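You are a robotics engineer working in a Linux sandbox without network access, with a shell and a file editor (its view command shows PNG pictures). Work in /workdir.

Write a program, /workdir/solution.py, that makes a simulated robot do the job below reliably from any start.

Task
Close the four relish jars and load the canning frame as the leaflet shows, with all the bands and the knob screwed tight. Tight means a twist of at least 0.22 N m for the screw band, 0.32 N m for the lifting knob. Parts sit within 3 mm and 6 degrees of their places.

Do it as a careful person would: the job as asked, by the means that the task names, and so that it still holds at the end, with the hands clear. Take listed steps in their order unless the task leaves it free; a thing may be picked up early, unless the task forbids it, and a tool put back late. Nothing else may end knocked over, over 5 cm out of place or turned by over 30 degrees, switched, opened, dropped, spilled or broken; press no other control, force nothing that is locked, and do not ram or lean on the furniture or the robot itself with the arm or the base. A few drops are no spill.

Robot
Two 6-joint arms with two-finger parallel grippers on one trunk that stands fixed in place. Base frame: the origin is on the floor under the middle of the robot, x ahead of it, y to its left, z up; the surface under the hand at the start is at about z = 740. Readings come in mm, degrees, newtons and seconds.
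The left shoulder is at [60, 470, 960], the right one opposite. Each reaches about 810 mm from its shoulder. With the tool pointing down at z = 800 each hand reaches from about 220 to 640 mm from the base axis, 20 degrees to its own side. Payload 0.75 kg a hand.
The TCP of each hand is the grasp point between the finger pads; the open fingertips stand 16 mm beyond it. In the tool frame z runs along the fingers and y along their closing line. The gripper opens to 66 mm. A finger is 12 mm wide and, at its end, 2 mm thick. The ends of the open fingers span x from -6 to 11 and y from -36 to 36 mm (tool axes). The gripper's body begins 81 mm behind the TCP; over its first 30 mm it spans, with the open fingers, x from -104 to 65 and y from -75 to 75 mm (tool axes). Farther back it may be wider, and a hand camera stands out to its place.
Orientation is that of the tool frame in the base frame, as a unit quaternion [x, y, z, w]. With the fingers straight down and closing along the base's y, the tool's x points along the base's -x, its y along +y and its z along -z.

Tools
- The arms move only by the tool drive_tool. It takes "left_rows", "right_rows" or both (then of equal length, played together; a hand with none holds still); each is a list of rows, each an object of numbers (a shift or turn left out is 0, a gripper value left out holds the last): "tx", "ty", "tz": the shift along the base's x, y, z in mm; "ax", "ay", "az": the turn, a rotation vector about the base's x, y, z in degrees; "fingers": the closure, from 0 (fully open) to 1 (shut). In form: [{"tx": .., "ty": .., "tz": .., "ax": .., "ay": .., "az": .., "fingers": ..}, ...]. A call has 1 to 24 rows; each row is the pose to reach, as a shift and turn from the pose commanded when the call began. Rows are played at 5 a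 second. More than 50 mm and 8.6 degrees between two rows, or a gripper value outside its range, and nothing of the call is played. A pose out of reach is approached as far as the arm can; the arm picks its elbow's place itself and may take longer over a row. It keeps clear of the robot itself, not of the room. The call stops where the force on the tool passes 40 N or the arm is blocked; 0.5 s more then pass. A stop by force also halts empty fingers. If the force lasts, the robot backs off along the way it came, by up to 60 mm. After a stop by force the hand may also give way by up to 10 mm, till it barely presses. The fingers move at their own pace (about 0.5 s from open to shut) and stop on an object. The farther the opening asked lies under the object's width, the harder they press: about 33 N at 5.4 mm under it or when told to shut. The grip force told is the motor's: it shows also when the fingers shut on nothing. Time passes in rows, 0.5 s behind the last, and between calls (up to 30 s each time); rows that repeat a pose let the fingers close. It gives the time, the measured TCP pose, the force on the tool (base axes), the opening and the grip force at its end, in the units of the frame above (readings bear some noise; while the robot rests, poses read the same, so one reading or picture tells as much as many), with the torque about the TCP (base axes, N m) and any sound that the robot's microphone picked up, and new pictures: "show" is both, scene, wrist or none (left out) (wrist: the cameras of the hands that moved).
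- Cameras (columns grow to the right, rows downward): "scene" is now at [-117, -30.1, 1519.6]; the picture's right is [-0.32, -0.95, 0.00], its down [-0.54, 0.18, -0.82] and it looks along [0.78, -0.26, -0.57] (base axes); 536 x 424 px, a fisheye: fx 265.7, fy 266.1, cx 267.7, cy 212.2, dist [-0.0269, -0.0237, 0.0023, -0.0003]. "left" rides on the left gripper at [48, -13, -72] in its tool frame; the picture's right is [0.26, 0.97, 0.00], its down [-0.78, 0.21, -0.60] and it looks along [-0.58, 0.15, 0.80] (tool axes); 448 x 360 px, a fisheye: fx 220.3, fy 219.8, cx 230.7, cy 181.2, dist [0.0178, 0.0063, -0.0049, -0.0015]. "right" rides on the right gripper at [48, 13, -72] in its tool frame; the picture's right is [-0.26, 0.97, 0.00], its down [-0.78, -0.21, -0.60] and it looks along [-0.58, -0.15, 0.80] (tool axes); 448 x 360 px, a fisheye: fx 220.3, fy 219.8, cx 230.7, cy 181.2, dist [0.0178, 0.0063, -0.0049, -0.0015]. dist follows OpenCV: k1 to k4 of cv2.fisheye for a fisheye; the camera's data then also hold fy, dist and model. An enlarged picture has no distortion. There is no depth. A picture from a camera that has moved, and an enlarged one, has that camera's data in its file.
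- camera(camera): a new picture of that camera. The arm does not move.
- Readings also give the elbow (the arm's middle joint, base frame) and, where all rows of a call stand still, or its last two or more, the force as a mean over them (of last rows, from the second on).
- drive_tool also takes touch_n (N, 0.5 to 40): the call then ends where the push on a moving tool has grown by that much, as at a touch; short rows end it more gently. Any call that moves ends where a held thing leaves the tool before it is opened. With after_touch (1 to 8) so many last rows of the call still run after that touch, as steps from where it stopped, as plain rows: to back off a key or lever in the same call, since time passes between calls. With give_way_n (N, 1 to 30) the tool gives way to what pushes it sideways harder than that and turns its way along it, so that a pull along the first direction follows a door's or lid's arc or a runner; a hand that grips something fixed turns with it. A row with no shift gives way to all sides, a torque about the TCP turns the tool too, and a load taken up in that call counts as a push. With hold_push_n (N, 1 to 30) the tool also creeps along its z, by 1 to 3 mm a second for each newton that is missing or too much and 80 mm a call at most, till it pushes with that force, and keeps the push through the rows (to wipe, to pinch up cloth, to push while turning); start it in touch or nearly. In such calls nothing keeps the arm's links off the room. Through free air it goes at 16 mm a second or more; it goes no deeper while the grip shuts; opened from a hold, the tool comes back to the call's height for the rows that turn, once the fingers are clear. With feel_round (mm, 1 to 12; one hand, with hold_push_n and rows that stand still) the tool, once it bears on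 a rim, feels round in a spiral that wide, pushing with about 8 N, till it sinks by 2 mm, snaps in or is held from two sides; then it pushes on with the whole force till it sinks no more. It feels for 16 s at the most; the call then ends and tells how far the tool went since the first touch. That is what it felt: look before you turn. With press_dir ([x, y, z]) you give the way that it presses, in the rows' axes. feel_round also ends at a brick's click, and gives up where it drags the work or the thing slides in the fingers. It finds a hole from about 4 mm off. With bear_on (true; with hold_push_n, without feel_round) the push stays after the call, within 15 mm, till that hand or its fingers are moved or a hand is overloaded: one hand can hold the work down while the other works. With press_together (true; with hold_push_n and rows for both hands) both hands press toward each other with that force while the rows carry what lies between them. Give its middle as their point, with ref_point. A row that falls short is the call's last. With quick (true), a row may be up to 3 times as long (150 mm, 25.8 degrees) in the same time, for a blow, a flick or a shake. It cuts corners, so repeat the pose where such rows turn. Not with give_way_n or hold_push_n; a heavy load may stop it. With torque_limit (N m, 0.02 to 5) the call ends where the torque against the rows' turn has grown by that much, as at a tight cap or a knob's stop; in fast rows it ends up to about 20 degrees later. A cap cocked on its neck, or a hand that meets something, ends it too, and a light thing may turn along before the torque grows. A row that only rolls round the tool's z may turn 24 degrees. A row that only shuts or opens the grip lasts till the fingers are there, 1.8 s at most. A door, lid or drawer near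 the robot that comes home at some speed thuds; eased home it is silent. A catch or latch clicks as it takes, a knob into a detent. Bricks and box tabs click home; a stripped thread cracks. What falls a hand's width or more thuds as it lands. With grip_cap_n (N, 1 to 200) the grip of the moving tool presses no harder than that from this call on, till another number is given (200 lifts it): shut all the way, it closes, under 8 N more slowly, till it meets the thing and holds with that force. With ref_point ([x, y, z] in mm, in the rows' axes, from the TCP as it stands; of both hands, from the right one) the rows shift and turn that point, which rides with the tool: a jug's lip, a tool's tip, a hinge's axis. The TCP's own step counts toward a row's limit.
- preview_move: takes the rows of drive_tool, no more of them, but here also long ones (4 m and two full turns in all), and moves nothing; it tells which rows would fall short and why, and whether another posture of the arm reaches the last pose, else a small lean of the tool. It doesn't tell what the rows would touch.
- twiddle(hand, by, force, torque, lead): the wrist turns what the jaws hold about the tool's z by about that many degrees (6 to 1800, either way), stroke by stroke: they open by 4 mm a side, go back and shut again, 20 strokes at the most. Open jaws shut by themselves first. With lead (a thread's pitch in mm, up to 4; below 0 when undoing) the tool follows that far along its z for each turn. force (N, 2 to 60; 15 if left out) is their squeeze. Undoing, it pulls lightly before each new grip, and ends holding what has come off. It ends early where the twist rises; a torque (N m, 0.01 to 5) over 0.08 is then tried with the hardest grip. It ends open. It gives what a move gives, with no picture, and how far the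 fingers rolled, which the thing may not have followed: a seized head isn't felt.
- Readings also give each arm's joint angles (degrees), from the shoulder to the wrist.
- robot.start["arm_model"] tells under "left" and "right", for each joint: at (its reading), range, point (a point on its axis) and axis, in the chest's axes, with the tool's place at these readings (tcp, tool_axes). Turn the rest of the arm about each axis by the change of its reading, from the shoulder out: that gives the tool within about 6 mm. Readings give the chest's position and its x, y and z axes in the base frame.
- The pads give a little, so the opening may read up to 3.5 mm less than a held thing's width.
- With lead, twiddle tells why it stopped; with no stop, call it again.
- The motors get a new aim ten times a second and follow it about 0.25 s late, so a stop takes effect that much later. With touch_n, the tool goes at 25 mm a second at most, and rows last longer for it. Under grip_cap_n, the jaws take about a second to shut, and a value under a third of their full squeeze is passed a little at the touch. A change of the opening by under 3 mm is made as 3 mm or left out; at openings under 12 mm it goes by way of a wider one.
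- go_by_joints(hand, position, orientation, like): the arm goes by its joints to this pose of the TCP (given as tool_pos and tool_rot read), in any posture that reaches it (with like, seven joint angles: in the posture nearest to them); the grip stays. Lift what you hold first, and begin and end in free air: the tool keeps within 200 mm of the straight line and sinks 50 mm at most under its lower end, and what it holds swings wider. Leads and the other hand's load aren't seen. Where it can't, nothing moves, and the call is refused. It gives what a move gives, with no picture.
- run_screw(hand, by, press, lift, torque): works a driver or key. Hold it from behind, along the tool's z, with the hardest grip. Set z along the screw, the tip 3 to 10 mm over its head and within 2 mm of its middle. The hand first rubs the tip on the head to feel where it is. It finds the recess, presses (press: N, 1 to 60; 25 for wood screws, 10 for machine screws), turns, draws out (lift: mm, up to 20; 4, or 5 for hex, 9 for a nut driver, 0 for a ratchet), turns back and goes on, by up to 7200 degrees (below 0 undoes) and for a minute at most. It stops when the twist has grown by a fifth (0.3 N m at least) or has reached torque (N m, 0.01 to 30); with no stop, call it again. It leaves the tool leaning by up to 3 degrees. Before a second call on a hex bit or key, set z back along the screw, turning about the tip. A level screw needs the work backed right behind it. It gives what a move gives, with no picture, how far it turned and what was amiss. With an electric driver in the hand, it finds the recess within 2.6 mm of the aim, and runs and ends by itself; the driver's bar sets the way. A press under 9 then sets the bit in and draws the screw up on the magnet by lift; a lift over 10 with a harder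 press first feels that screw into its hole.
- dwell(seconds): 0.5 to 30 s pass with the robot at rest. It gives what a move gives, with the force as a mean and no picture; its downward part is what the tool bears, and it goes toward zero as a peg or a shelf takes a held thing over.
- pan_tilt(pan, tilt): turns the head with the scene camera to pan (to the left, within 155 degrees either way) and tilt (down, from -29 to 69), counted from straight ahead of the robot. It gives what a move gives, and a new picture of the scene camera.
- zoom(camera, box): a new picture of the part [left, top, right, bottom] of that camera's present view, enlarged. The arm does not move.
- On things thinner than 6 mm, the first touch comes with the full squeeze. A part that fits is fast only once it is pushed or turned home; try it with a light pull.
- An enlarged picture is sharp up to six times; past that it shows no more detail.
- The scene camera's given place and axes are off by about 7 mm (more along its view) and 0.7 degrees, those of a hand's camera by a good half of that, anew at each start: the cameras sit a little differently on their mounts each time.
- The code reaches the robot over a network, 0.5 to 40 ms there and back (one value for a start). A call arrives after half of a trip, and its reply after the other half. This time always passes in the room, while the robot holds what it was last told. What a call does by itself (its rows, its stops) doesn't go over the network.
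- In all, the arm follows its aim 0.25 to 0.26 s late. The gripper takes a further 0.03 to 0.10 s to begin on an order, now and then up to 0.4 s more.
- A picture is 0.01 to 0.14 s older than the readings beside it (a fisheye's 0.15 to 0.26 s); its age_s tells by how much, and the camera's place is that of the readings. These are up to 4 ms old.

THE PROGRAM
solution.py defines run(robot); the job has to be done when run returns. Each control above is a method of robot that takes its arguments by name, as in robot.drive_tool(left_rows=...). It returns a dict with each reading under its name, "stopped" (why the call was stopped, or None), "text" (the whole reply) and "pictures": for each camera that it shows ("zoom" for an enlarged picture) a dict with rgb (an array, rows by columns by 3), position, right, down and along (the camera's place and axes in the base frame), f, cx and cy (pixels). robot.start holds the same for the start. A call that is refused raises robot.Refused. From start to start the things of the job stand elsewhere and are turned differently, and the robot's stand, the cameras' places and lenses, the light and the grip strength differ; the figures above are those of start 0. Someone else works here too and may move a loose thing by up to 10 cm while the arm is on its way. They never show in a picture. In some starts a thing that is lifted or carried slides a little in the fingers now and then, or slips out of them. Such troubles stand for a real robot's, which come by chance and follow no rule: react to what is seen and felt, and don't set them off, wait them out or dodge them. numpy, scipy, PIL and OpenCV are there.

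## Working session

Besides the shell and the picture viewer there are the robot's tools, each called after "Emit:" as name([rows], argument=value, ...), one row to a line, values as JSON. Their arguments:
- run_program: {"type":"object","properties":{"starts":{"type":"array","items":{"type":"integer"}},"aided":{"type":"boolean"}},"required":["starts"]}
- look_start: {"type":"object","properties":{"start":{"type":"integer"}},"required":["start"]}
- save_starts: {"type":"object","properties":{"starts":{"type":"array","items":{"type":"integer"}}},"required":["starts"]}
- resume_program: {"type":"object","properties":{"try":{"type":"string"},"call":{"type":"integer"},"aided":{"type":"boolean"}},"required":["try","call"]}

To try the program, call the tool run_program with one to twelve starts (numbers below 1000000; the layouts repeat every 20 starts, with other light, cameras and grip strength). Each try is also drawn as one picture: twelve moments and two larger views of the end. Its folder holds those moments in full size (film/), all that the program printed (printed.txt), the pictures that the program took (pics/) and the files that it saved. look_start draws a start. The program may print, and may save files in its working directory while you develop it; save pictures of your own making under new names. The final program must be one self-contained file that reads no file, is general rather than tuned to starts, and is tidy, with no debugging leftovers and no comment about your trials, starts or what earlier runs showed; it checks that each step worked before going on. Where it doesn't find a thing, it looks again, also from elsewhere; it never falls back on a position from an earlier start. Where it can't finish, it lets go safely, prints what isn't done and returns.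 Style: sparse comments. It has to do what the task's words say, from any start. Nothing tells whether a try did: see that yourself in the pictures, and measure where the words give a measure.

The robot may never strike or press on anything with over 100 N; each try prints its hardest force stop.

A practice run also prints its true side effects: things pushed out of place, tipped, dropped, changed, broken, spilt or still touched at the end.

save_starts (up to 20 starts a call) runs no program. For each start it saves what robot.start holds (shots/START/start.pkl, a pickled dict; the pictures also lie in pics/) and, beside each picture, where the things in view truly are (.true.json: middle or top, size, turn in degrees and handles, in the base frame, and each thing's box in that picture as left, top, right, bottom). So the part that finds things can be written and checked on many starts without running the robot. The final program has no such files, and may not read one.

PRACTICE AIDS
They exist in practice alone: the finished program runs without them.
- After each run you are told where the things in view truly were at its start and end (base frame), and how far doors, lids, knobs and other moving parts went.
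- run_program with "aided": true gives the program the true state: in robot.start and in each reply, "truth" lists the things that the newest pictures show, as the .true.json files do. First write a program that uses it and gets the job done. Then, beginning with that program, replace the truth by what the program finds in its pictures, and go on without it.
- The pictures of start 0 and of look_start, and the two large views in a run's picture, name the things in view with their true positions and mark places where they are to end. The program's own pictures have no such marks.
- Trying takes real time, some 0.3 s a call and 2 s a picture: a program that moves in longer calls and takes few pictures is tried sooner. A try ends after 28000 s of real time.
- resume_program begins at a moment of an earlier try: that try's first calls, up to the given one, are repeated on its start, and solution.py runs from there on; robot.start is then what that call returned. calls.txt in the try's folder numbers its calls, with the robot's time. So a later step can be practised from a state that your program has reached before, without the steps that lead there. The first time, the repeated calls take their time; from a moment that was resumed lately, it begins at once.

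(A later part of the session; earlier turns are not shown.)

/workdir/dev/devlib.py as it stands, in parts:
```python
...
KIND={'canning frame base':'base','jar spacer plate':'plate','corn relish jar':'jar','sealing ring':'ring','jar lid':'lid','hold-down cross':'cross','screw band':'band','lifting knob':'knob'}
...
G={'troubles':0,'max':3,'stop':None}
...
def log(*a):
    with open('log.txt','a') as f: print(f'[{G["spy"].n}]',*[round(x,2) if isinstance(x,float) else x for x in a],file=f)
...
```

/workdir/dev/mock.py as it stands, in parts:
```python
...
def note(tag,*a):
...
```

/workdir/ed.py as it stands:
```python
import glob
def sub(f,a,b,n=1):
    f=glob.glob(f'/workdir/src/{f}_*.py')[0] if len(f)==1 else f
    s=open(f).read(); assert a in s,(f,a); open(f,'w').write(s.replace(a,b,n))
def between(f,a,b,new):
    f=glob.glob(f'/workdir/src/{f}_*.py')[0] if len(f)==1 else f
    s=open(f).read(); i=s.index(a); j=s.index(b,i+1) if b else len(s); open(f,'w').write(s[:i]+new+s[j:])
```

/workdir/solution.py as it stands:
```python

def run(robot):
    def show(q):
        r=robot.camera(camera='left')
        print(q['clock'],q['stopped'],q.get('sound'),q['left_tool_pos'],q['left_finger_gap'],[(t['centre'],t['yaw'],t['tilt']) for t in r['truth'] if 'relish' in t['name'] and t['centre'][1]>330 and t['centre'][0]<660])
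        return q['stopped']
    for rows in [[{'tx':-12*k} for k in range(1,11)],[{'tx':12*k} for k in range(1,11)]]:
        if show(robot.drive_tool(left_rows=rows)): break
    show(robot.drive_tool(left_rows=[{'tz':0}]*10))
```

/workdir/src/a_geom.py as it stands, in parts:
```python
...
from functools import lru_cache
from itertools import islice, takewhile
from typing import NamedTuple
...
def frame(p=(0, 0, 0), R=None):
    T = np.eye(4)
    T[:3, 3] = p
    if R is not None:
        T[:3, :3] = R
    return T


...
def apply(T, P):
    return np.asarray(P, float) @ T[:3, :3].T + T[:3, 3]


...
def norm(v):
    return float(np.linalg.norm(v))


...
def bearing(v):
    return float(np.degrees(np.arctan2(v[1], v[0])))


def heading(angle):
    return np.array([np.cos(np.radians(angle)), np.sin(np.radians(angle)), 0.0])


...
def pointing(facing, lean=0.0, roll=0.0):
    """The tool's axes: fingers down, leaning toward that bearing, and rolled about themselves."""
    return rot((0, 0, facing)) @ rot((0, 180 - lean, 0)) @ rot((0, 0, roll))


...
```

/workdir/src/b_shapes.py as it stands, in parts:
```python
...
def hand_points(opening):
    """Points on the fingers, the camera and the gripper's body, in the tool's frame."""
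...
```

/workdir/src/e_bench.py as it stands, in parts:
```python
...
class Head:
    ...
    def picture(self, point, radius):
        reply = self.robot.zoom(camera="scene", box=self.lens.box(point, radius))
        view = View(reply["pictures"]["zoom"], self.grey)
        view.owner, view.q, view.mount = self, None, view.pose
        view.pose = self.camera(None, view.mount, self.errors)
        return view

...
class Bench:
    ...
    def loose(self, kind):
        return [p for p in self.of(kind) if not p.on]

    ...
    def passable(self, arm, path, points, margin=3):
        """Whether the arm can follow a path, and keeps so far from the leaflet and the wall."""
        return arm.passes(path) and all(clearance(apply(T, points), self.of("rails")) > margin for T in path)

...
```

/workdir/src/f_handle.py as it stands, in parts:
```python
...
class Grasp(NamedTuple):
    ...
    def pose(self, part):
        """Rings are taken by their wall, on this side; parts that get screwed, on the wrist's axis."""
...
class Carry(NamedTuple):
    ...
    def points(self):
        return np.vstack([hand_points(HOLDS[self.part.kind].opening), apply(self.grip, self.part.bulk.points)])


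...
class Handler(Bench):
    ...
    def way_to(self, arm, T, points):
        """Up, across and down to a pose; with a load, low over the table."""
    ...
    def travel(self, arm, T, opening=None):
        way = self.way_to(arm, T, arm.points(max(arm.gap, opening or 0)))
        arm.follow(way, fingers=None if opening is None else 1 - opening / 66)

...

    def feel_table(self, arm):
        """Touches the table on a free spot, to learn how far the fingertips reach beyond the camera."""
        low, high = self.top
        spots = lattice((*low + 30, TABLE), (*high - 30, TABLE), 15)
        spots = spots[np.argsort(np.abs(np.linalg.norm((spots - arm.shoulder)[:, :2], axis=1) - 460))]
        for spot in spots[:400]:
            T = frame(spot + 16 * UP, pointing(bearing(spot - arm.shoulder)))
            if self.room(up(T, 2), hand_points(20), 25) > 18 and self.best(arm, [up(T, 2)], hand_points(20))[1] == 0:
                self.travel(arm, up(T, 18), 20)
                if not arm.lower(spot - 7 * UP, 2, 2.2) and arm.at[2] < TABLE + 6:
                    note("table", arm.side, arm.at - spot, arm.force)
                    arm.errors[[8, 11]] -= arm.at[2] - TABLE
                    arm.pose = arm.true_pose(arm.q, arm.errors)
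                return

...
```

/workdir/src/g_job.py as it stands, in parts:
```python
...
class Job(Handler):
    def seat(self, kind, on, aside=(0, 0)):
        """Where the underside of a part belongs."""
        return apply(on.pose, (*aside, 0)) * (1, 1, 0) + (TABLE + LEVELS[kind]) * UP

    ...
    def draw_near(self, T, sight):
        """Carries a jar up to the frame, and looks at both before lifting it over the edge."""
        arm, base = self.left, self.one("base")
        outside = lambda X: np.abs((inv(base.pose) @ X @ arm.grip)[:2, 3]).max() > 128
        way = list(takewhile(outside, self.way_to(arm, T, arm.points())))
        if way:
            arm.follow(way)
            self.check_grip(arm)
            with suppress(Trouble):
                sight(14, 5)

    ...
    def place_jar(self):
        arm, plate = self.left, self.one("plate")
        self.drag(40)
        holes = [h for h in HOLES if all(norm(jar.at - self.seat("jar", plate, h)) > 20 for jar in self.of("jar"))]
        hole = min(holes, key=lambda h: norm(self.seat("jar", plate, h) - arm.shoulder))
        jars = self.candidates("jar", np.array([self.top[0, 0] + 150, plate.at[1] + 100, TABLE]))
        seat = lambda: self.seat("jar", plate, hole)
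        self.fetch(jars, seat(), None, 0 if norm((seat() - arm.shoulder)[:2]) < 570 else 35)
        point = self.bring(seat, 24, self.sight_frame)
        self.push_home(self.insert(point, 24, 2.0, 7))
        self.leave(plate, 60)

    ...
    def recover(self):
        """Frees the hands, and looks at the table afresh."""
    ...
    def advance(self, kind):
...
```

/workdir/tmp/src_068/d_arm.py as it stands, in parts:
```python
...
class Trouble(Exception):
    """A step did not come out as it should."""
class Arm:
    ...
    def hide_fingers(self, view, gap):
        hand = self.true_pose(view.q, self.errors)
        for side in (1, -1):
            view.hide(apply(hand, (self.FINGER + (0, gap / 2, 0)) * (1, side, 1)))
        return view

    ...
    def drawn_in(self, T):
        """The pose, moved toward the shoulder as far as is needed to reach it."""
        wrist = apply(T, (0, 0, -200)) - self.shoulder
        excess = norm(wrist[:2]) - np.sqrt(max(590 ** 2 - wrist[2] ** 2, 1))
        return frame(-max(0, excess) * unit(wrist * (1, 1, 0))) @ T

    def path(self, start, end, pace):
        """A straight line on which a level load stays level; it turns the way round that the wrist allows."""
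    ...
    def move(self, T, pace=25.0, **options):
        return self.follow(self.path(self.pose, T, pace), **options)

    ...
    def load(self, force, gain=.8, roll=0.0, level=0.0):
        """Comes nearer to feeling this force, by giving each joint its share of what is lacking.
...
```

View /workdir/tmp/a.png

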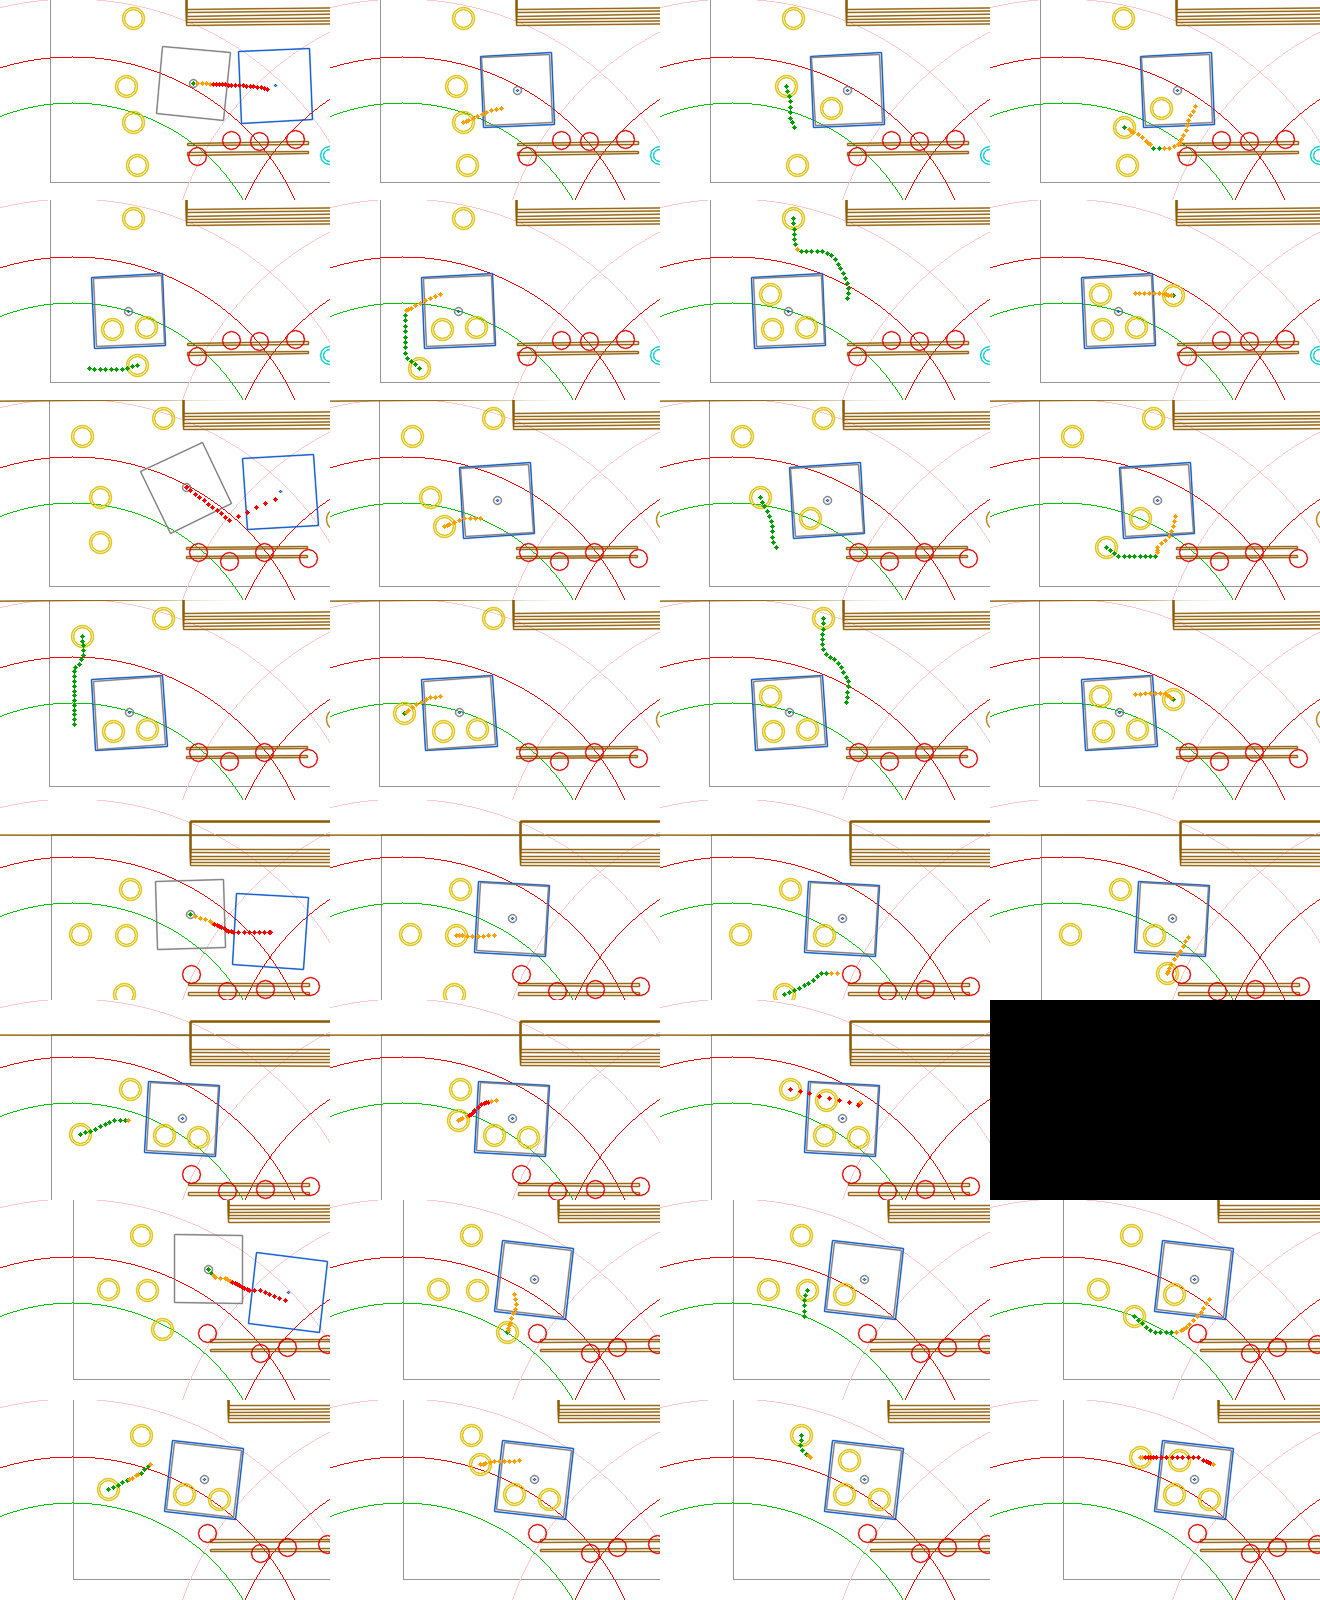

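```bash
cd /workdir && python - <<'E'
from ed import *
sub('g','''        hole = min(holes, key=lambda h: norm(self.seat("jar", plate, h) - arm.shoulder))
''','''        # Near holes first; of the last two the far one, so that no jar has to be lifted over another.
        hole = (max if len(holes) == 2 else min)(holes, key=lambda h: norm(self.seat("jar", plate, h) - arm.shoulder))
''')
sub('g','''        outside = lambda X: np.abs((inv(base.pose) @ X @ arm.grip)[:2, 3]).max() > 128
        way = list(takewhile(outside, self.way_to(arm, T, arm.points())))
        if way:
''','''        way = self.way_to(arm, T, arm.points())
        while way and np.abs((inv(base.pose) @ way[-1] @ arm.grip)[:2, 3]).max() < 122:
            way.pop()
        if len(way) > 2:
''')
sub('a','from itertools import islice, takewhile','from itertools import islice')
sub('f','''    def feel_table(self''','''    def peer(self, point, radius):
        """Pictures of what lies round a point, taken from above on three sides of it."""
        arm, views = min(self.arms, key=lambda a: norm((point - a.shoulder)[:2]) - 60 * a.sign), []
        for turn in 100, 0, -100:
            facing = bearing(point - arm.shoulder) + turn
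            for back in 0, 60, 120:
                spot = point * (1, 1, 0) + 50 * heading(facing + 180) - back * heading(facing - turn)
                T = arm.drawn_in(frame(spot + (TABLE + 185) * UP, pointing(facing)))
                if self.passable(arm, [T], hand_points(66), 15):
                    self.travel(arm, T, 66)
                    views.append(arm.hide_fingers(arm.picture(point, radius), 66))
                    break
        return views

    def feel_table(self''')
E
cat > dev/inject.py <<'E'
import random
_follow=Arm.follow
def follow(s,path,rest=1,**k):
    st=[f.name for f in traceback.extract_stack()]
    job=G['job']
    if s.held and st[-2] in('travel','draw_near') and 'recover' not in st and G.get('drop',{}).get(s.held.kind,0)>0 and len(path)>3:
        kind=s.held.kind; base=job.one('base'); P=np.array([(T@s.grip)[:3,3] for T in path])
        near=np.abs(apply(inv(base.pose),P)[:,:2]).max(1)<85+min(s.held.bulk.radius,83)
        if 'bring' in st and near[:-1].any():
            rng=G.setdefault('rng',random.Random(int(base.at[0]*100))); i=rng.choice(list(np.flatnonzero(near[:-1]))); G['drop'][kind]-=1
            _follow(s,path[:i+1],0); at=(s.pose@s.grip)[:3,3]
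            try: _follow(s,path[i+1:i+2],2,fingers=max(0,1-(s.gap+14)/66))
            except Trouble: pass
            s.gap=0.0; G['dropped']=(kind,at,s.held)
            log('INJECT',kind,apply(inv(base.pose),at),f'{near.sum()}/{len(path)}')
            raise Trouble('injected drop')
    return _follow(s,path,rest,**k)
Arm.follow=follow
def truth_near(kind,at):
    job=G['job']; B=job.one('base').pose
    return [(apply(inv(B),t['centre']).round().tolist(),t['tilt']) for t in G['spy'].truth or [] if KIND.get(t['name'])==kind and all(norm(t['centre'][:2]-p.at[:2])>16 for p in job.of(kind))]
E
cat > dev/d1.py <<'E'
exec_=None
def go(job):
    G['max']=40; layout=int(job.one('rails').at[1]*10)%2
    plan=G['plan']
    for kind in ('plate','jar'):
        if kind not in plan:
            while sum(p.done for p in job.of(kind))<job.COUNTS[kind]:
                try: job.advance(kind)
                except Trouble as t: note('trouble',t); job.recover()
    for kind in plan:
        G['drop']={kind:4}
        for _ in range(job.COUNTS[kind]+2):
            if not job.loose(kind): break
            if kind in('lid','band'): job.bare_jar=lambda k:random.choice(job.of('jar'))
            try: getattr(job,'place_'+kind)()
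            except Trouble as t:
                if 'injected' not in str(t):
                    note('trouble',t); n=len(job.parts); job.COUNTS={k:len(job.of(k)) for k in Job.COUNTS}; job.recover(); del job.COUNTS; continue
                _,at,part=G['dropped']; job.left.held=None; job.parts.remove(part); job.left.gap=60
                job.left.move(up(job.left.pose,60),15,fingers=0)
                views=job.peer(at*(1,1,0)+(TABLE+35)*UP,130+40*(kind in SQUARE)); views.append(job.left.picture())
                seen=truth_near(kind,at); T=[{k:t[k] for k in('name','centre','yaw','tilt')} for t in G['spy'].truth or [] if t['name'] in KIND]
                log('LANDED',kind,seen)
                with open('hunts.pkl','ab') as f: pickle.dump(dict(n=G['spy'].n,kind=kind,at=at,truth=T,parts=[(p.kind,p.pose,p.level,job.parts.index(p.on) if p.on in job.parts else None) for p in job.parts],views=[dict(crc=v.crc,grey=v.grey,pose=v.pose,mask=zlib.compress(v.clear.tobytes())) for v in views]),f)
E
cat > mk.sh <<'E'
#!/bin/bash
# mk.sh "python overrides | dev file names" [RUN TAG]
cd /workdir
cat src/[a-g]_*.py dev/devlib.py dev/inject.py > solution.py
if [ -n "$2" ]; then f=$(ls runs/$2*/ck/$3.pkl); echo "BLOB='$(base64 -w0 $f)'" >> solution.py; python -c "import pickle;print('$f call',pickle.load(open('$f','rb'))['n'])"; fi
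w=${1%% *}; if [ -f "dev/$w.py" ]; then cat dev/$w.py >> solution.py; echo "${1#$w}" | sed 's/^ //' >> solution.py; else echo "$1" >> solution.py; fi
python -m py_compile solution.py
E
./mk.sh "d1 G['plan']=['jar']"; timeout 300 python dev/mock.py 1 12 2 15| cut -c1-250
```

```text
1 [424.  -3.] 44s sw480,420,570,560,400,500 sw480,420,570,560,400,500 DRAGr25>715 p45 DRAGl45>614 j0 j10 j30 j30 DRAGl20>468 r0 r0 r0 r0 rL20 r0 rR20 rL20 r0 lR20 l20 lR20 l20 lR20 l20 lR20 l20 bR20 b20 bR20 b20 bR20 b20 bR20 b20 cR20 cL25 c0 kR40 kL
12 [324.  49.] 26s sw480,420,470,535,400,500 sw480,420,470,560,400,500 DRAGr15>622 p15 DRAGl15>508 j0 j0 j0 j0 DRAGl0>455 r0 r0 r0 r0 rR10 r0 lR0 l10 lR0 l10 lR0 l10 lR0 l10 bR0 b15 bR0 b15 bR0 b10 bR0 b15 cR15 c10 kR10 k0 [496. 338.]
2 [424.  50.] 48s sw480,420,570,560,400,500 sw480,420,570,560,400,500 p40 DRAGl40>569 j0 j0 DRAGl0>534 j10 DRAGl0>475 jL35 j0 DRAGl0>470 r0 r0 r0 rL30 r0 lR15 l25 lR15 l25 lR15 l25 lR15 l25 bR15 b25 bR15 b25 bR20 b20 bR15 b25 cR20 cL30 c10 kR15 kL25 
15 [424.  99.] 43s sw480,420,570,560,400,500 sw480,420,570,560,400,500 DRAGl30>645 p25 DRAGl35>580 j0 j0 j15 j20 DRAGl10>552 DRAGl0>472 r0 r0 r0 r0 rL10 r0 l25 lR15 l25 lR15 l25 lR15 l25 bR15 b25 bR15 b25 bR15 b25 bR15 b25 cR25 cL30 c10 kR10 kL25 k0 
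```

Emit:
run_program(starts=[2,6,12,17], aided=true)

```text
start 2: the program ran to its end; ended at 393 s after 274 calls; force stops 0; side effects: none; picture: runs/070_start2/film.png
truly, at the start (base frame, mm): canning frame base middle [556.0, -20.0, 799.0], turned -95.0 degrees; jar spacer plate middle [578.0, 177.0, 765.0], turned -83.0 degrees; corn relish jar middle [726.0, 340.0, 778.0], turned 140.0 degrees; sealing ring middle [430.0, 224.0, 742.0], turned -100.0 degrees; jar lid middle [406.0, -493.0, 746.0], turned -99.0 degrees; corn relish jar middle [494.0, 443.0, 778.0], turned 149.0 degrees; sealing ring middle [425.0, 87.0, 750.0], turned -90.0 degrees; jar lid middle [526.0, -505.0, 746.0], turned 17.0 degrees; corn relish jar middle [603.0, 322.0, 778.0], turned -8.0 degrees; sealing ring middle [425.0, 9.0, 750.0], turned -90.0 degrees; jar lid middle [439.0, -377.0, 746.0], turned 67.0 degrees; corn relish jar middle [417.0, 334.0, 778.0], turned -170.0 degrees; sealing ring middle [423.0, -65.0, 750.0], turned -84.0 degrees; jar lid middle [490.0, -254.0, 746.0], turned 4.0 degrees; hold-down cross middle [630.0, -230.0, 749.0], turned -90.0 degrees; screw band middle [403.0, -171.0, 749.0], turned -19.0 degrees
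truly, at the end (base frame, mm): canning frame base middle [519.0, 347.0, 799.0], turned -96.0 degrees; jar spacer plate middle [519.0, 347.0, 771.0], turned -96.0 degrees; corn relish jar middle [478.0, 193.0, 768.0], turned 174.0 degrees; sealing ring middle [430.0, 223.0, 742.0], turned -100.0 degrees; jar lid middle [406.0, -493.0, 746.0], turned -99.0 degrees; corn relish jar middle [542.0, 468.0, 767.0], turned 174.0 degrees; sealing ring middle [425.0, 87.0, 750.0], turned -90.0 degrees; jar lid middle [526.0, -505.0, 746.0], turned 17.0 degrees; corn relish jar middle [481.0, 385.0, 793.0], turned -14.0 degrees; sealing ring middle [425.0, 9.0, 750.0], turned -90.0 degrees; jar lid middle [439.0, -377.0, 746.0], turned 67.0 degrees; corn relish jar middle [390.0, 289.0, 767.0], turned -96.0 degrees; sealing ring middle [423.0, -65.0, 750.0], turned -84.0 degrees; jar lid middle [490.0, -254.0, 746.0], turned 4.0 degrees; hold-down cross middle [630.0, -230.0, 749.0], turned -90.0 degrees; screw band middle [403.0, -171.0, 749.0], turned -19.0 degrees
last plate1 real 450

start 6: the program ran to its end; ended at 401 s after 284 calls; force stops 0; side effects: none; picture: runs/070_start6/film.png
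truly, at the start (base frame, mm): canning frame base middle [555.0, 20.0, 799.0], turned -90.0 degrees; jar spacer plate middle [544.0, 227.0, 765.0], turned 175.0 degrees; corn relish jar middle [636.0, 394.0, 778.0], turned -29.0 degrees; sealing ring middle [390.0, 213.0, 750.0], turned -89.0 degrees; jar lid middle [388.0, -134.0, 746.0], turned -91.0 degrees; corn relish jar middle [477.0, 398.0, 778.0], turned 1.0 degrees; sealing ring middle [375.0, 125.0, 750.0], turned -82.0 degrees; jar lid middle [362.0, -239.0, 746.0], turned -165.0 degrees; corn relish jar middle [411.0, 490.0, 778.0], turned 105.0 degrees; sealing ring middle [373.0, 51.0, 750.0], turned -86.0 degrees; jar lid middle [510.0, -285.0, 746.0], turned -144.0 degrees; corn relish jar middle [393.0, 302.0, 778.0], turned 44.0 degrees; sealing ring middle [370.0, -25.0, 750.0], turned -91.0 degrees; jar lid middle [401.0, -463.0, 746.0], turned -76.0 degrees; hold-down cross middle [575.0, -162.0, 749.0], turned -92.0 degrees; screw band middle [455.0, -115.0, 749.0], turned 90.0 degrees
truly, at the end (base frame, mm): canning frame base middle [498.0, 344.0, 799.0], turned -95.0 degrees; jar spacer plate middle [498.0, 344.0, 771.0], turned 175.0 degrees; corn relish jar middle [464.0, 470.0, 768.0], turned -5.0 degrees; sealing ring middle [390.0, 213.0, 750.0], turned -89.0 degrees; jar lid middle [338.0, -101.0, 746.0], turned -91.0 degrees; corn relish jar middle [361.0, 399.0, 767.0], turned 95.0 degrees; sealing ring middle [375.0, 125.0, 750.0], turned -82.0 degrees; jar lid middle [362.0, -239.0, 746.0], turned -165.0 degrees; corn relish jar middle [428.0, 397.0, 814.0], turned 53.0 degrees; sealing ring middle [373.0, 51.0, 750.0], turned -86.0 degrees; jar lid middle [510.0, -285.0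, 746.0], turned -144.0 degrees; corn relish jar middle [357.0, 334.0, 768.0], turned 90.0 degrees; sealing ring middle [370.0, -25.0, 750.0], turned -91.0 degrees; jar lid middle [401.0, -463.0, 746.0], turned -76.0 degrees; hold-down cross middle [575.0, -162.0, 749.0], turned -92.0 degrees; screw band middle [455.0, -115.0, 749.0], turned 90.0 degrees
last plate1 real 458

start 12: the program ran to its end; ended at 377 s after 276 calls; force stops 0; side effects: none; picture: runs/070_start12/film.png
truly, at the start (base frame, mm): canning frame base middle [492.0, -42.0, 799.0], turned -93.0 degrees; jar spacer plate middle [502.0, 187.0, 765.0], turned -88.0 degrees; corn relish jar middle [562.0, 329.0, 778.0], turned 175.0 degrees; sealing ring middle [361.0, 185.0, 746.0], turned -116.0 degrees; jar lid middle [333.0, -177.0, 746.0], turned 1.0 degrees; corn relish jar middle [454.0, 447.0, 778.0], turned -49.0 degrees; sealing ring middle [320.0, 98.0, 750.0], turned -87.0 degrees; jar lid middle [287.0, -306.0, 746.0], turned -123.0 degrees; corn relish jar middle [312.0, 342.0, 778.0], turned -8.0 degrees; sealing ring middle [325.0, 9.0, 750.0], turned -90.0 degrees; jar lid middle [379.0, -378.0, 746.0], turned -6.0 degrees; corn relish jar middle [453.0, 338.0, 778.0], turned 142.0 degrees; sealing ring middle [332.0, -96.0, 747.0], turned -86.0 degrees; jar lid middle [329.0, -459.0, 746.0], turned -23.0 degrees; hold-down cross middle [530.0, -230.0, 749.0], turned -90.0 degrees; screw band middle [413.0, -201.0, 749.0], turned 75.0 degrees
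truly, at the end (base frame, mm): canning frame base middle [493.0, 170.0, 799.0], turned -91.0 degrees; jar spacer plate middle [493.0, 169.0, 771.0], turned -91.0 degrees; corn relish jar middle [445.0, 293.0, 768.0], turned 179.0 degrees; sealing ring middle [361.0, 185.0, 746.0], turned -116.0 degrees; jar lid middle [333.0, -177.0, 746.0], turned 1.0 degrees; corn relish jar middle [300.0, 353.0, 768.0], turned -7.0 degrees; sealing ring middle [320.0, 98.0, 750.0], turned -87.0 degrees; jar lid middle [287.0, -306.0, 746.0], turned -123.0 degrees; corn relish jar middle [451.0, 209.0, 784.0], turned -11.0 degrees; sealing ring middle [325.0, 9.0, 750.0], turned -90.0 degrees; jar lid middle [379.0, -378.0, 746.0], turned -6.0 degrees; corn relish jar middle [591.0, 328.0, 768.0], turned -1.0 degrees; sealing ring middle [332.0, -96.0, 747.0], turned -86.0 degrees; jar lid middle [329.0, -459.0, 746.0], turned -23.0 degrees; hold-down cross middle [530.0, -230.0, 749.0], turned -90.0 degrees; screw band middle [413.0, -201.0, 749.0], turned 75.0 degrees
last plate1 real 432

start 17: the program ran to its end; ended at 431 s after 296 calls; force stops 0; side effects: jar broken; jar broken; spilled 188 ml or g; something was spilt; picture: runs/070_start17/film.png
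truly, at the start (base frame, mm): canning frame base middle [611.0, -22.0, 799.0], turned -88.0 degrees; jar spacer plate middle [581.0, 173.0, 765.0], turned -6.0 degrees; corn relish jar middle [490.0, 315.0, 778.0], turned -94.0 degrees; sealing ring middle [407.0, 167.0, 749.0], turned -91.0 degrees; jar lid middle [497.0, -221.0, 746.0], turned -85.0 degrees; corn relish jar middle [735.0, 312.0, 778.0], turned 172.0 degrees; sealing ring middle [445.0, 86.0, 748.0], turned -84.0 degrees; jar lid middle [405.0, -146.0, 746.0], turned -128.0 degrees; corn relish jar middle [575.0, 330.0, 778.0], turned -178.0 degrees; sealing ring middle [442.0, 19.0, 749.0], turned -91.0 degrees; jar lid middle [402.0, -317.0, 746.0], turned -62.0 degrees; corn relish jar middle [388.0, 306.0, 778.0], turned 71.0 degrees; sealing ring middle [445.0, -65.0, 748.0], turned -84.0 degrees; jar lid middle [404.0, -490.0, 746.0], turned 94.0 degrees; hold-down cross middle [630.0, -230.0, 749.0], turned -90.0 degrees; screw band middle [713.0, -397.0, 749.0], turned 31.0 degrees
truly, at the end (base frame, mm): canning frame base middle [525.0, 341.0, 799.0], turned -86.0 degrees; jar spacer plate middle [526.0, 341.0, 771.0], turned -86.0 degrees; sealing ring middle [407.0, 167.0, 749.0], turned -91.0 degrees; jar lid middle [497.0, -221.0, 746.0], turned -85.0 degrees; corn relish jar middle [470.0, 351.0, 814.0], turned -112.0 degrees; sealing ring middle [445.0, 86.0, 748.0], turned -84.0 degrees; jar lid middle [405.0, -146.0, 746.0], turned -128.0 degrees; corn relish jar middle [462.0, 460.0, 767.0], turned -176.0 degrees; sealing ring middle [442.0, 19.0, 749.0], turned -91.0 degrees; jar lid middle [402.0, -317.0, 746.0], turned -62.0 degrees; sealing ring middle [445.0,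 -65.0, 748.0], turned -84.0 degrees; jar lid middle [404.0, -490.0, 746.0], turned 94.0 degrees; hold-down cross middle [630.0, -230.0, 749.0], turned -90.0 degrees; screw band middle [713.0, -397.0, 749.0], turned 31.0 degrees; screw band middle [623.0, -433.0, 749.0], turned -123.0 degrees; screw band middle [527.0, -428.0, 749.0], turned 89.0 degrees
last plate1 real 538
```

```bash
cd /workdir; for r in runs/070_*; do echo "== $r"; grep -E "INJECT|LANDED|TROUBLE|STOP|Trace|Error" $r/log.txt | cut -c1-170; done
```

```text
== runs/070_start12
[191] INJECT jar [-47.3  67.5  52.1] 7/10
[199] LANDED jar [([-51.0, 64.0, 74.0], 0)]
[216] INJECT jar [-43.4  41.5  53.9] 8/8
[224] LANDED jar [([-46.0, 40.0, 44.0], 0), ([5.0, 74.0, 74.0], 0)]
[243] INJECT jar [-54.   98.1  53.4] 8/9
[251] LANDED jar [([-58.0, 125.0, 28.0], 90), ([-46.0, 38.0, 44.0], 0), ([3.0, 74.0, 74.0], 0)]
[268] INJECT jar [-45.7  58.6  53.2] 7/10
[276] LANDED jar [([-61.0, 85.0, 28.0], 90), ([-213.0, 125.0, 28.0], 90), ([-44.0, 2.0, 44.0], 0), ([79.0, 138.0, 28.0], 90)]
== runs/070_start17
[157] INJECT jar [-60.3  76.3  53.3] 8/11
[165] LANDED jar [([-58.0, 67.0, 74.0], 0)]
[197] INJECT jar [-46.  103.3  54.8] 7/9
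[205] LANDED jar [([-9215.0, -880.0, -60717.0], 53), ([-61.0, 117.0, 28.0], 90)]
[242] INJECT jar [-109.3   19.    54. ] 8/11
[250] LANDED jar [([-9248.0, -395.0, -60717.0], 53), ([-54.0, 114.0, 27.0], 90), ([-8868.0, 5578.0, -60703.0], 14)]
[288] INJECT jar [-56.6   8.3  53.4] 15/16
[296] LANDED jar [([-9246.0, -378.0, -60717.0], 53), ([-51.0, 4.0, 74.0], 0), ([-51.0, 114.0, 27.0], 90), ([-8855.0, 5594.0, -60703.0], 14)]
== runs/070_start2
[139] INJECT jar [-44.3  77.2  53.6] 8/9
[147] LANDED jar [([-44.0, 70.0, 74.0], 0)]
[163] INJECT jar [-46.4  67.7  53.5] 7/10
[171] LANDED jar [([-42.0, 30.0, 53.0], 50), ([-157.0, 55.0, 28.0], 90)]
[202] INJECT jar [-49.8  95.   52.6] 7/9
[210] LANDED jar [([-48.0, 146.0, 28.0], 90), ([-43.0, 27.0, 54.0], 40), ([-154.0, -52.0, 28.0], 90)]
[266] INJECT jar [-24.  -90.7  53. ] 14/17
[274] LANDED jar [([-25.0, -166.0, 28.0], 90), ([10.0, 115.0, 27.0], 90), ([-42.0, 26.0, 53.0], 47), ([-123.0, -79.0, 27.0], 90)]
== runs/070_start6
[163] INJECT jar [-53.6 113.5  52.9] 8/10
[171] LANDED jar [([-130.0, 127.0, 28.0], 90)]
[186] INJECT jar [-90.7  43.   54.1] 8/11
[194] LANDED jar [([-130.0, 127.0, 28.0], 90), ([-178.0, 63.0, 28.0], 90)]
[230] INJECT jar [-42.3  93.2  52.9] 7/10
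[238] LANDED jar [([-129.0, 49.0, 27.0], 90), ([-51.0, 78.0, 74.0], 0), ([-147.0, -24.0, 28.0], 90)]
[276] INJECT jar [-41.6 103.7  53.2] 7/9
[284] LANDED jar [([-50.0, 120.0, 28.0], 90), ([-148.0, 42.0, 27.0], 90), ([-81.0, 45.0, 74.0], 0), ([-147.0, -23.0, 28.0], 90)]
```

View /workdir/runs/070_start17/film.png

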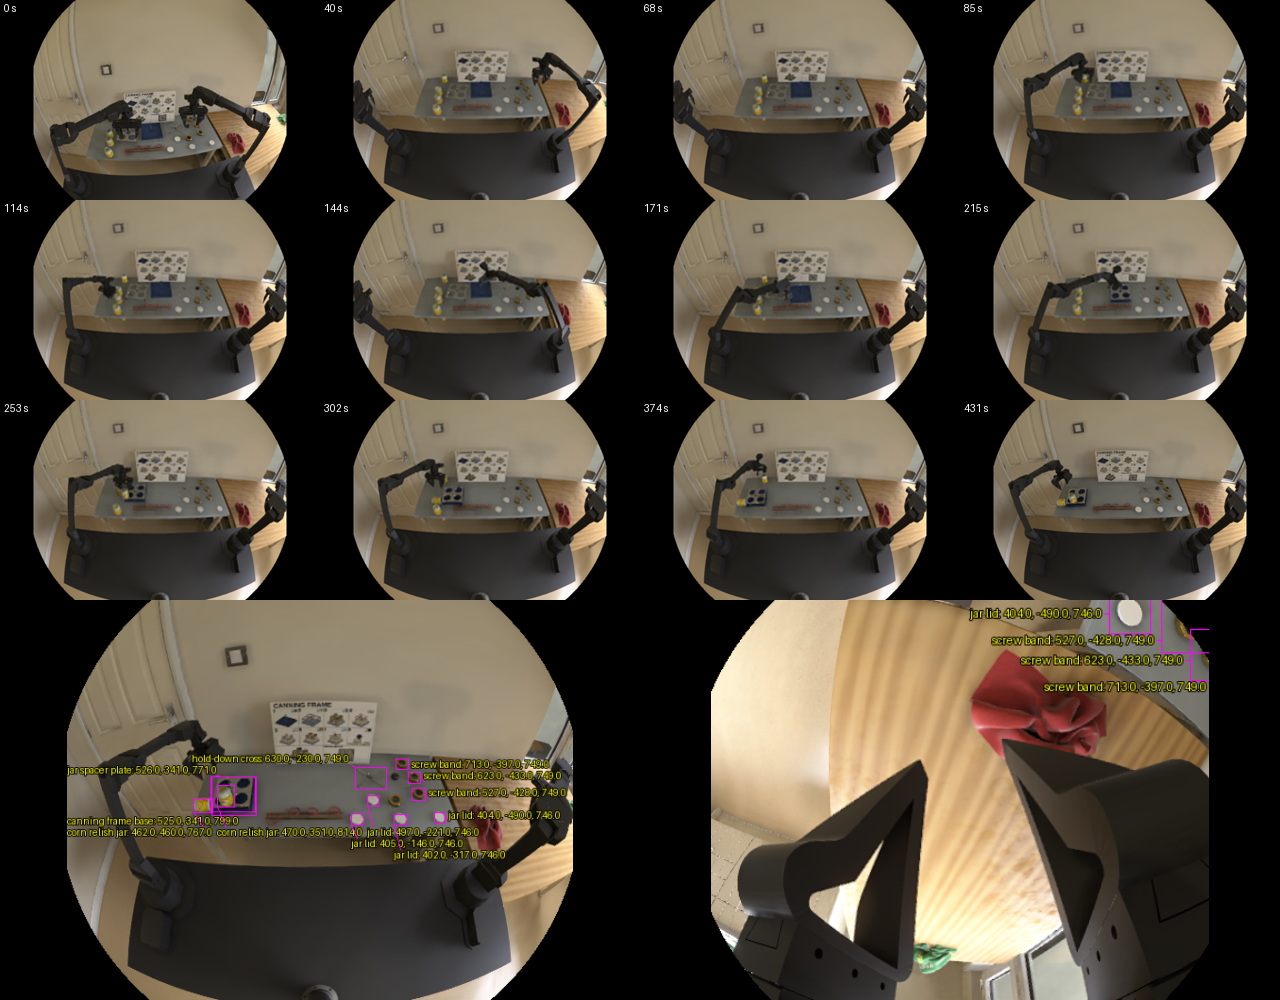

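```bash
cd /workdir && sed -i "s/if kind in('lid','band'): job.bare_jar/if kind in('ring','lid','band'): job.drag=(lambda g:False) if len(job.of('ring'))<4 else job.drag; job.bare_jar/" dev/d1.py && ./mk.sh "d1 G['plan']=['ring','lid','band','knob','cross']"
```

```text
(no output)
```

Emit:
run_program(starts=[6,12,14,19], aided=true)

```text
start 6: the program crashed; ended at 1493 s after 1058 calls; force stops 0; side effects: none; picture: runs/071_start6/film.png
truly, at the start (base frame, mm): canning frame base middle [555.0, 20.0, 799.0], turned -90.0 degrees; jar spacer plate middle [544.0, 227.0, 765.0], turned 175.0 degrees; corn relish jar middle [636.0, 394.0, 778.0], turned -29.0 degrees; sealing ring middle [390.0, 213.0, 750.0], turned -89.0 degrees; jar lid middle [388.0, -134.0, 746.0], turned -91.0 degrees; corn relish jar middle [477.0, 398.0, 778.0], turned 1.0 degrees; sealing ring middle [375.0, 125.0, 750.0], turned -82.0 degrees; jar lid middle [362.0, -239.0, 746.0], turned -165.0 degrees; corn relish jar middle [411.0, 490.0, 778.0], turned 105.0 degrees; sealing ring middle [373.0, 51.0, 750.0], turned -86.0 degrees; jar lid middle [510.0, -285.0, 746.0], turned -144.0 degrees; corn relish jar middle [393.0, 302.0, 778.0], turned 44.0 degrees; sealing ring middle [370.0, -25.0, 750.0], turned -91.0 degrees; jar lid middle [401.0, -463.0, 746.0], turned -76.0 degrees; hold-down cross middle [575.0, -162.0, 749.0], turned -92.0 degrees; screw band middle [455.0, -115.0, 749.0], turned 90.0 degrees
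truly, at the end (base frame, mm): 
last jar4 real 1373
Traceback (most recent call last):
  File "solution.py", line 2242, in run
    print('last',G.get('last'),'real',round(time.time()-G['t0'])); checkpoint(job,'end')
                                                                   ~~~~~~~~~~^^^^^^^^^^^
  File "solution.py", line 2204, in checkpoint
    os.makedirs('ck',exist_ok=True); pickle.dump(d,open(f'ck/{tag}.pkl','wb')); log('CHECKPOINT',tag,f'clock {b.robot.clock} real {time.time()-G["t0"]:.0f}'); G['last']=tag
                                     ~~~~~~~~~~~^^^^^^^^^^^^^^^^^^^^^^^^^^^^^^
AttributeError: Can't get local object 'go.<locals>.<lambda>'

start 12: the program crashed; ended at 1435 s after 1036 calls; force stops 0; side effects: jar lid on the floor; picture: runs/071_start12/film.png
truly, at the start (base frame, mm): canning frame base middle [492.0, -42.0, 799.0], turned -93.0 degrees; jar spacer plate middle [502.0, 187.0, 765.0], turned -88.0 degrees; corn relish jar middle [562.0, 329.0, 778.0], turned 175.0 degrees; sealing ring middle [361.0, 185.0, 746.0], turned -116.0 degrees; jar lid middle [333.0, -177.0, 746.0], turned 1.0 degrees; corn relish jar middle [454.0, 447.0, 778.0], turned -49.0 degrees; sealing ring middle [320.0, 98.0, 750.0], turned -87.0 degrees; jar lid middle [287.0, -306.0, 746.0], turned -123.0 degrees; corn relish jar middle [312.0, 342.0, 778.0], turned -8.0 degrees; sealing ring middle [325.0, 9.0, 750.0], turned -90.0 degrees; jar lid middle [379.0, -378.0, 746.0], turned -6.0 degrees; corn relish jar middle [453.0, 338.0, 778.0], turned 142.0 degrees; sealing ring middle [332.0, -96.0, 747.0], turned -86.0 degrees; jar lid middle [329.0, -459.0, 746.0], turned -23.0 degrees; hold-down cross middle [530.0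, -230.0, 749.0], turned -90.0 degrees; screw band middle [413.0, -201.0, 749.0], turned 75.0 degrees
truly, at the end (base frame, mm): canning frame base middle [492.0, 331.0, 799.0], turned -113.0 degrees; jar spacer plate middle [492.0, 332.0, 771.0], turned -113.0 degrees; corn relish jar middle [545.0, 353.0, 784.0], turned -159.0 degrees; sealing ring middle [450.0, 436.0, 762.0], turned 107.0 degrees; jar lid middle [482.0, 164.0, 746.0], turned -73.0 degrees; corn relish jar middle [513.0, 280.0, 784.0], turned -105.0 degrees; sealing ring middle [520.0, 391.0, 791.0], turned -175.0 degrees; jar lid middle [627.0, 287.0, 746.0], turned 164.0 degrees; corn relish jar middle [437.0, 310.0, 784.0], turned 12.0 degrees; sealing ring middle [557.0, 246.0, 760.0], turned 136.0 degrees; jar lid middle [664.0, 229.0, 746.0], turned 88.0 degrees; corn relish jar middle [470.0, 385.0, 784.0], turned 119.0 degrees; sealing ring middle [416.0, 244.0, 742.0], turned -19.0 degrees; hold-down cross middle [491.0, 204.0, 774.0], turned 0.0 degrees; screw band middle [568.0, 85.0, 749.0], turned 4.0 degrees; screw band middle [623.0, 201.0, 767.0], turned -50.0 degrees
216 trouble the jar is not where it was
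321 trouble the base is not where it was
last jar4 real 1267
Traceback (most recent call last):
  File "solution.py", line 2242, in run
    print('last',G.get('last'),'real',round(time.time()-G['t0'])); checkpoint(job,'end')
                                                                   ~~~~~~~~~~^^^^^^^^^^^
  File "solution.py", line 2204, in checkpoint
    os.makedirs('ck',exist_ok=True); pickle.dump(d,open(f'ck/{tag}.pkl','wb')); log('CHECKPOINT',tag,f'clock {b.robot.clock} real {time.time()-G["t0"]:.0f}'); G['last']=tag
                                     ~~~~~~~~~~~^^^^^^^^^^^^^^^^^^^^^^^^^^^^^^
AttributeError: Can't get local object 'go.<locals>.<lambda>'

start 14: the program crashed; ended at 1475 s after 1044 calls; force stops 0; side effects: jar band on the floor; picture: runs/071_start14/film.png
truly, at the start (base frame, mm): canning frame base middle [468.0, -80.0, 799.0], turned 0.0 degrees; jar spacer plate middle [490.0, 124.0, 765.0], turned -94.0 degrees; corn relish jar middle [597.0, 274.0, 778.0], turned 43.0 degrees; sealing ring middle [330.0, 102.0, 750.0], turned -88.0 degrees; jar lid middle [312.0, -288.0, 746.0], turned -6.0 degrees; corn relish jar middle [341.0, 358.0, 778.0], turned 94.0 degrees; sealing ring middle [325.0, 37.0, 750.0], turned -90.0 degrees; jar lid middle [484.0, -398.0, 746.0], turned -88.0 degrees; corn relish jar middle [310.0, 195.0, 778.0], turned -71.0 degrees; sealing ring middle [306.0, -51.0, 749.0], turned -90.0 degrees; jar lid middle [296.0, -371.0, 746.0], turned -169.0 degrees; corn relish jar middle [585.0, 394.0, 778.0], turned 98.0 degrees; sealing ring middle [301.0, -144.0, 746.0], turned -96.0 degrees; jar lid middle [324.0, -525.0, 746.0], turned 102.0 degrees; hold-down cross middle [530.0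, -288.0, 749.0], turned -92.0 degrees; screw band middle [407.0, -222.0, 749.0], turned 75.0 degrees
truly, at the end (base frame, mm): canning frame base middle [469.0, 329.0, 799.0], turned -2.0 degrees; jar spacer plate middle [469.0, 329.0, 771.0], turned -92.0 degrees; corn relish jar middle [509.0, 286.0, 784.0], turned 77.0 degrees; sealing ring middle [355.0, 222.0, 742.0], turned 149.0 degrees; jar lid middle [453.0, 350.0, 804.0], turned 53.0 degrees; corn relish jar middle [428.0, 372.0, 784.0], turned 86.0 degrees; sealing ring middle [351.0, 343.0, 746.0], turned -149.0 degrees; jar lid middle [514.0, 291.0, 833.0], turned -60.0 degrees; corn relish jar middle [428.0, 288.0, 784.0], turned -23.0 degrees; sealing ring middle [346.0, 345.0, 742.0], turned -149.0 degrees; jar lid middle [510.0, 286.0, 821.0], turned -145.0 degrees; corn relish jar middle [510.0, 368.0, 784.0], turned 129.0 degrees; sealing ring middle [460.0, 344.0, 795.0], turned -160.0 degrees; jar lid middle [609.0, 264.0, 746.0], turned 51.0 degrees; hold-down cross middle [449.0, 167.0, 767.0], turned -43.0 degrees; screw band middle [359.0, 230.0, 752.0], turned 113.0 degrees
262 trouble stopped in row 10 (left hand): the held thing left the tool; the commanded pose is now the measured one
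last jar4 real 1314
Traceback (most recent call last):
  File "solution.py", line 2242, in run
    print('last',G.get('last'),'real',round(time.time()-G['t0'])); checkpoint(job,'end')
                                                                   ~~~~~~~~~~^^^^^^^^^^^
  File "solution.py", line 2204, in checkpoint
    os.makedirs('ck',exist_ok=True); pickle.dump(d,open(f'ck/{tag}.pkl','wb')); log('CHECKPOINT',tag,f'clock {b.robot.clock} real {time.time()-G["t0"]:.0f}'); G['last']=tag
                                     ~~~~~~~~~~~^^^^^^^^^^^^^^^^^^^^^^^^^^^^^^
AttributeError: Can't get local object 'go.<locals>.<lambda>'

start 19: the program crashed; ended at 1397 s after 987 calls; force stops 0; side effects: none; picture: runs/071_start19/film.png
truly, at the start (base frame, mm): canning frame base middle [510.0, 23.0, 799.0], turned -94.0 degrees; jar spacer plate middle [549.0, 231.0, 765.0], turned -96.0 degrees; corn relish jar middle [508.0, 490.0, 778.0], turned -171.0 degrees; sealing ring middle [349.0, 259.0, 746.0], turned -76.0 degrees; jar lid middle [375.0, -102.0, 746.0], turned 2.0 degrees; corn relish jar middle [620.0, 440.0, 778.0], turned -118.0 degrees; sealing ring middle [379.0, 160.0, 750.0], turned -94.0 degrees; jar lid middle [373.0, -205.0, 746.0], turned -78.0 degrees; corn relish jar middle [525.0, 379.0, 778.0], turned 31.0 degrees; sealing ring middle [372.0, 65.0, 750.0], turned -87.0 degrees; jar lid middle [446.0, -203.0, 746.0], turned -90.0 degrees; corn relish jar middle [432.0, 377.0, 778.0], turned -97.0 degrees; sealing ring middle [375.0, -2.0, 750.0], turned -85.0 degrees; jar lid middle [362.0, -412.0, 746.0], turned -67.0 degrees; hold-down cross middle [567.0, -171.0, 749.0], turned -88.0 degrees; screw band middle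 [447.0, -122.0, 749.0], turned 83.0 degrees
truly, at the end (base frame, mm): canning frame base middle [507.0, 327.0, 799.0], turned -100.0 degrees; jar spacer plate middle [507.0, 328.0, 771.0], turned -100.0 degrees; corn relish jar middle [539.0, 281.0, 784.0], turned 174.0 degrees; sealing ring middle [586.0, 371.0, 798.0], turned -65.0 degrees; jar lid middle [492.0, 220.0, 746.0], turned 69.0 degrees; corn relish jar middle [556.0, 361.0, 784.0], turned -73.0 degrees; sealing ring middle [598.0, 394.0, 761.0], turned -47.0 degrees; jar lid middle [498.0, 472.0, 748.0], turned 39.0 degrees; corn relish jar middle [459.0, 294.0, 784.0], turned 48.0 degrees; sealing ring middle [521.0, 385.0, 794.0], turned -116.0 degrees; jar lid middle [571.0, 166.0, 746.0], turned 76.0 degrees; corn relish jar middle [473.0, 375.0, 784.0], turned -110.0 degrees; sealing ring middle [524.0, 443.0, 742.0], turned 39.0 degrees; jar lid middle [515.0, 177.0, 746.0], turned -175.0 degrees; hold-down cross middle [563.0, 144.0, 760.0], turned -57.0 degrees; screw band middle [576.0, 190.0, 760.0], turned -90.0 degrees
502 trouble the lid is not where it was
last jar4 real 1263
Traceback (most recent call last):
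  File "solution.py", line 2242, in run
    print('last',G.get('last'),'real',round(time.time()-G['t0'])); checkpoint(job,'end')
                                                                   ~~~~~~~~~~^^^^^^^^^^^
  File "solution.py", line 2204, in checkpoint
    os.makedirs('ck',exist_ok=True); pickle.dump(d,open(f'ck/{tag}.pkl','wb')); log('CHECKPOINT',tag,f'clock {b.robot.clock} real {time.time()-G["t0"]:.0f}'); G['last']=tag
                                     ~~~~~~~~~~~^^^^^^^^^^^^^^^^^^^^^^^^^^^^^^
AttributeError: Can't get local object 'go.<locals>.<lambda>'
```

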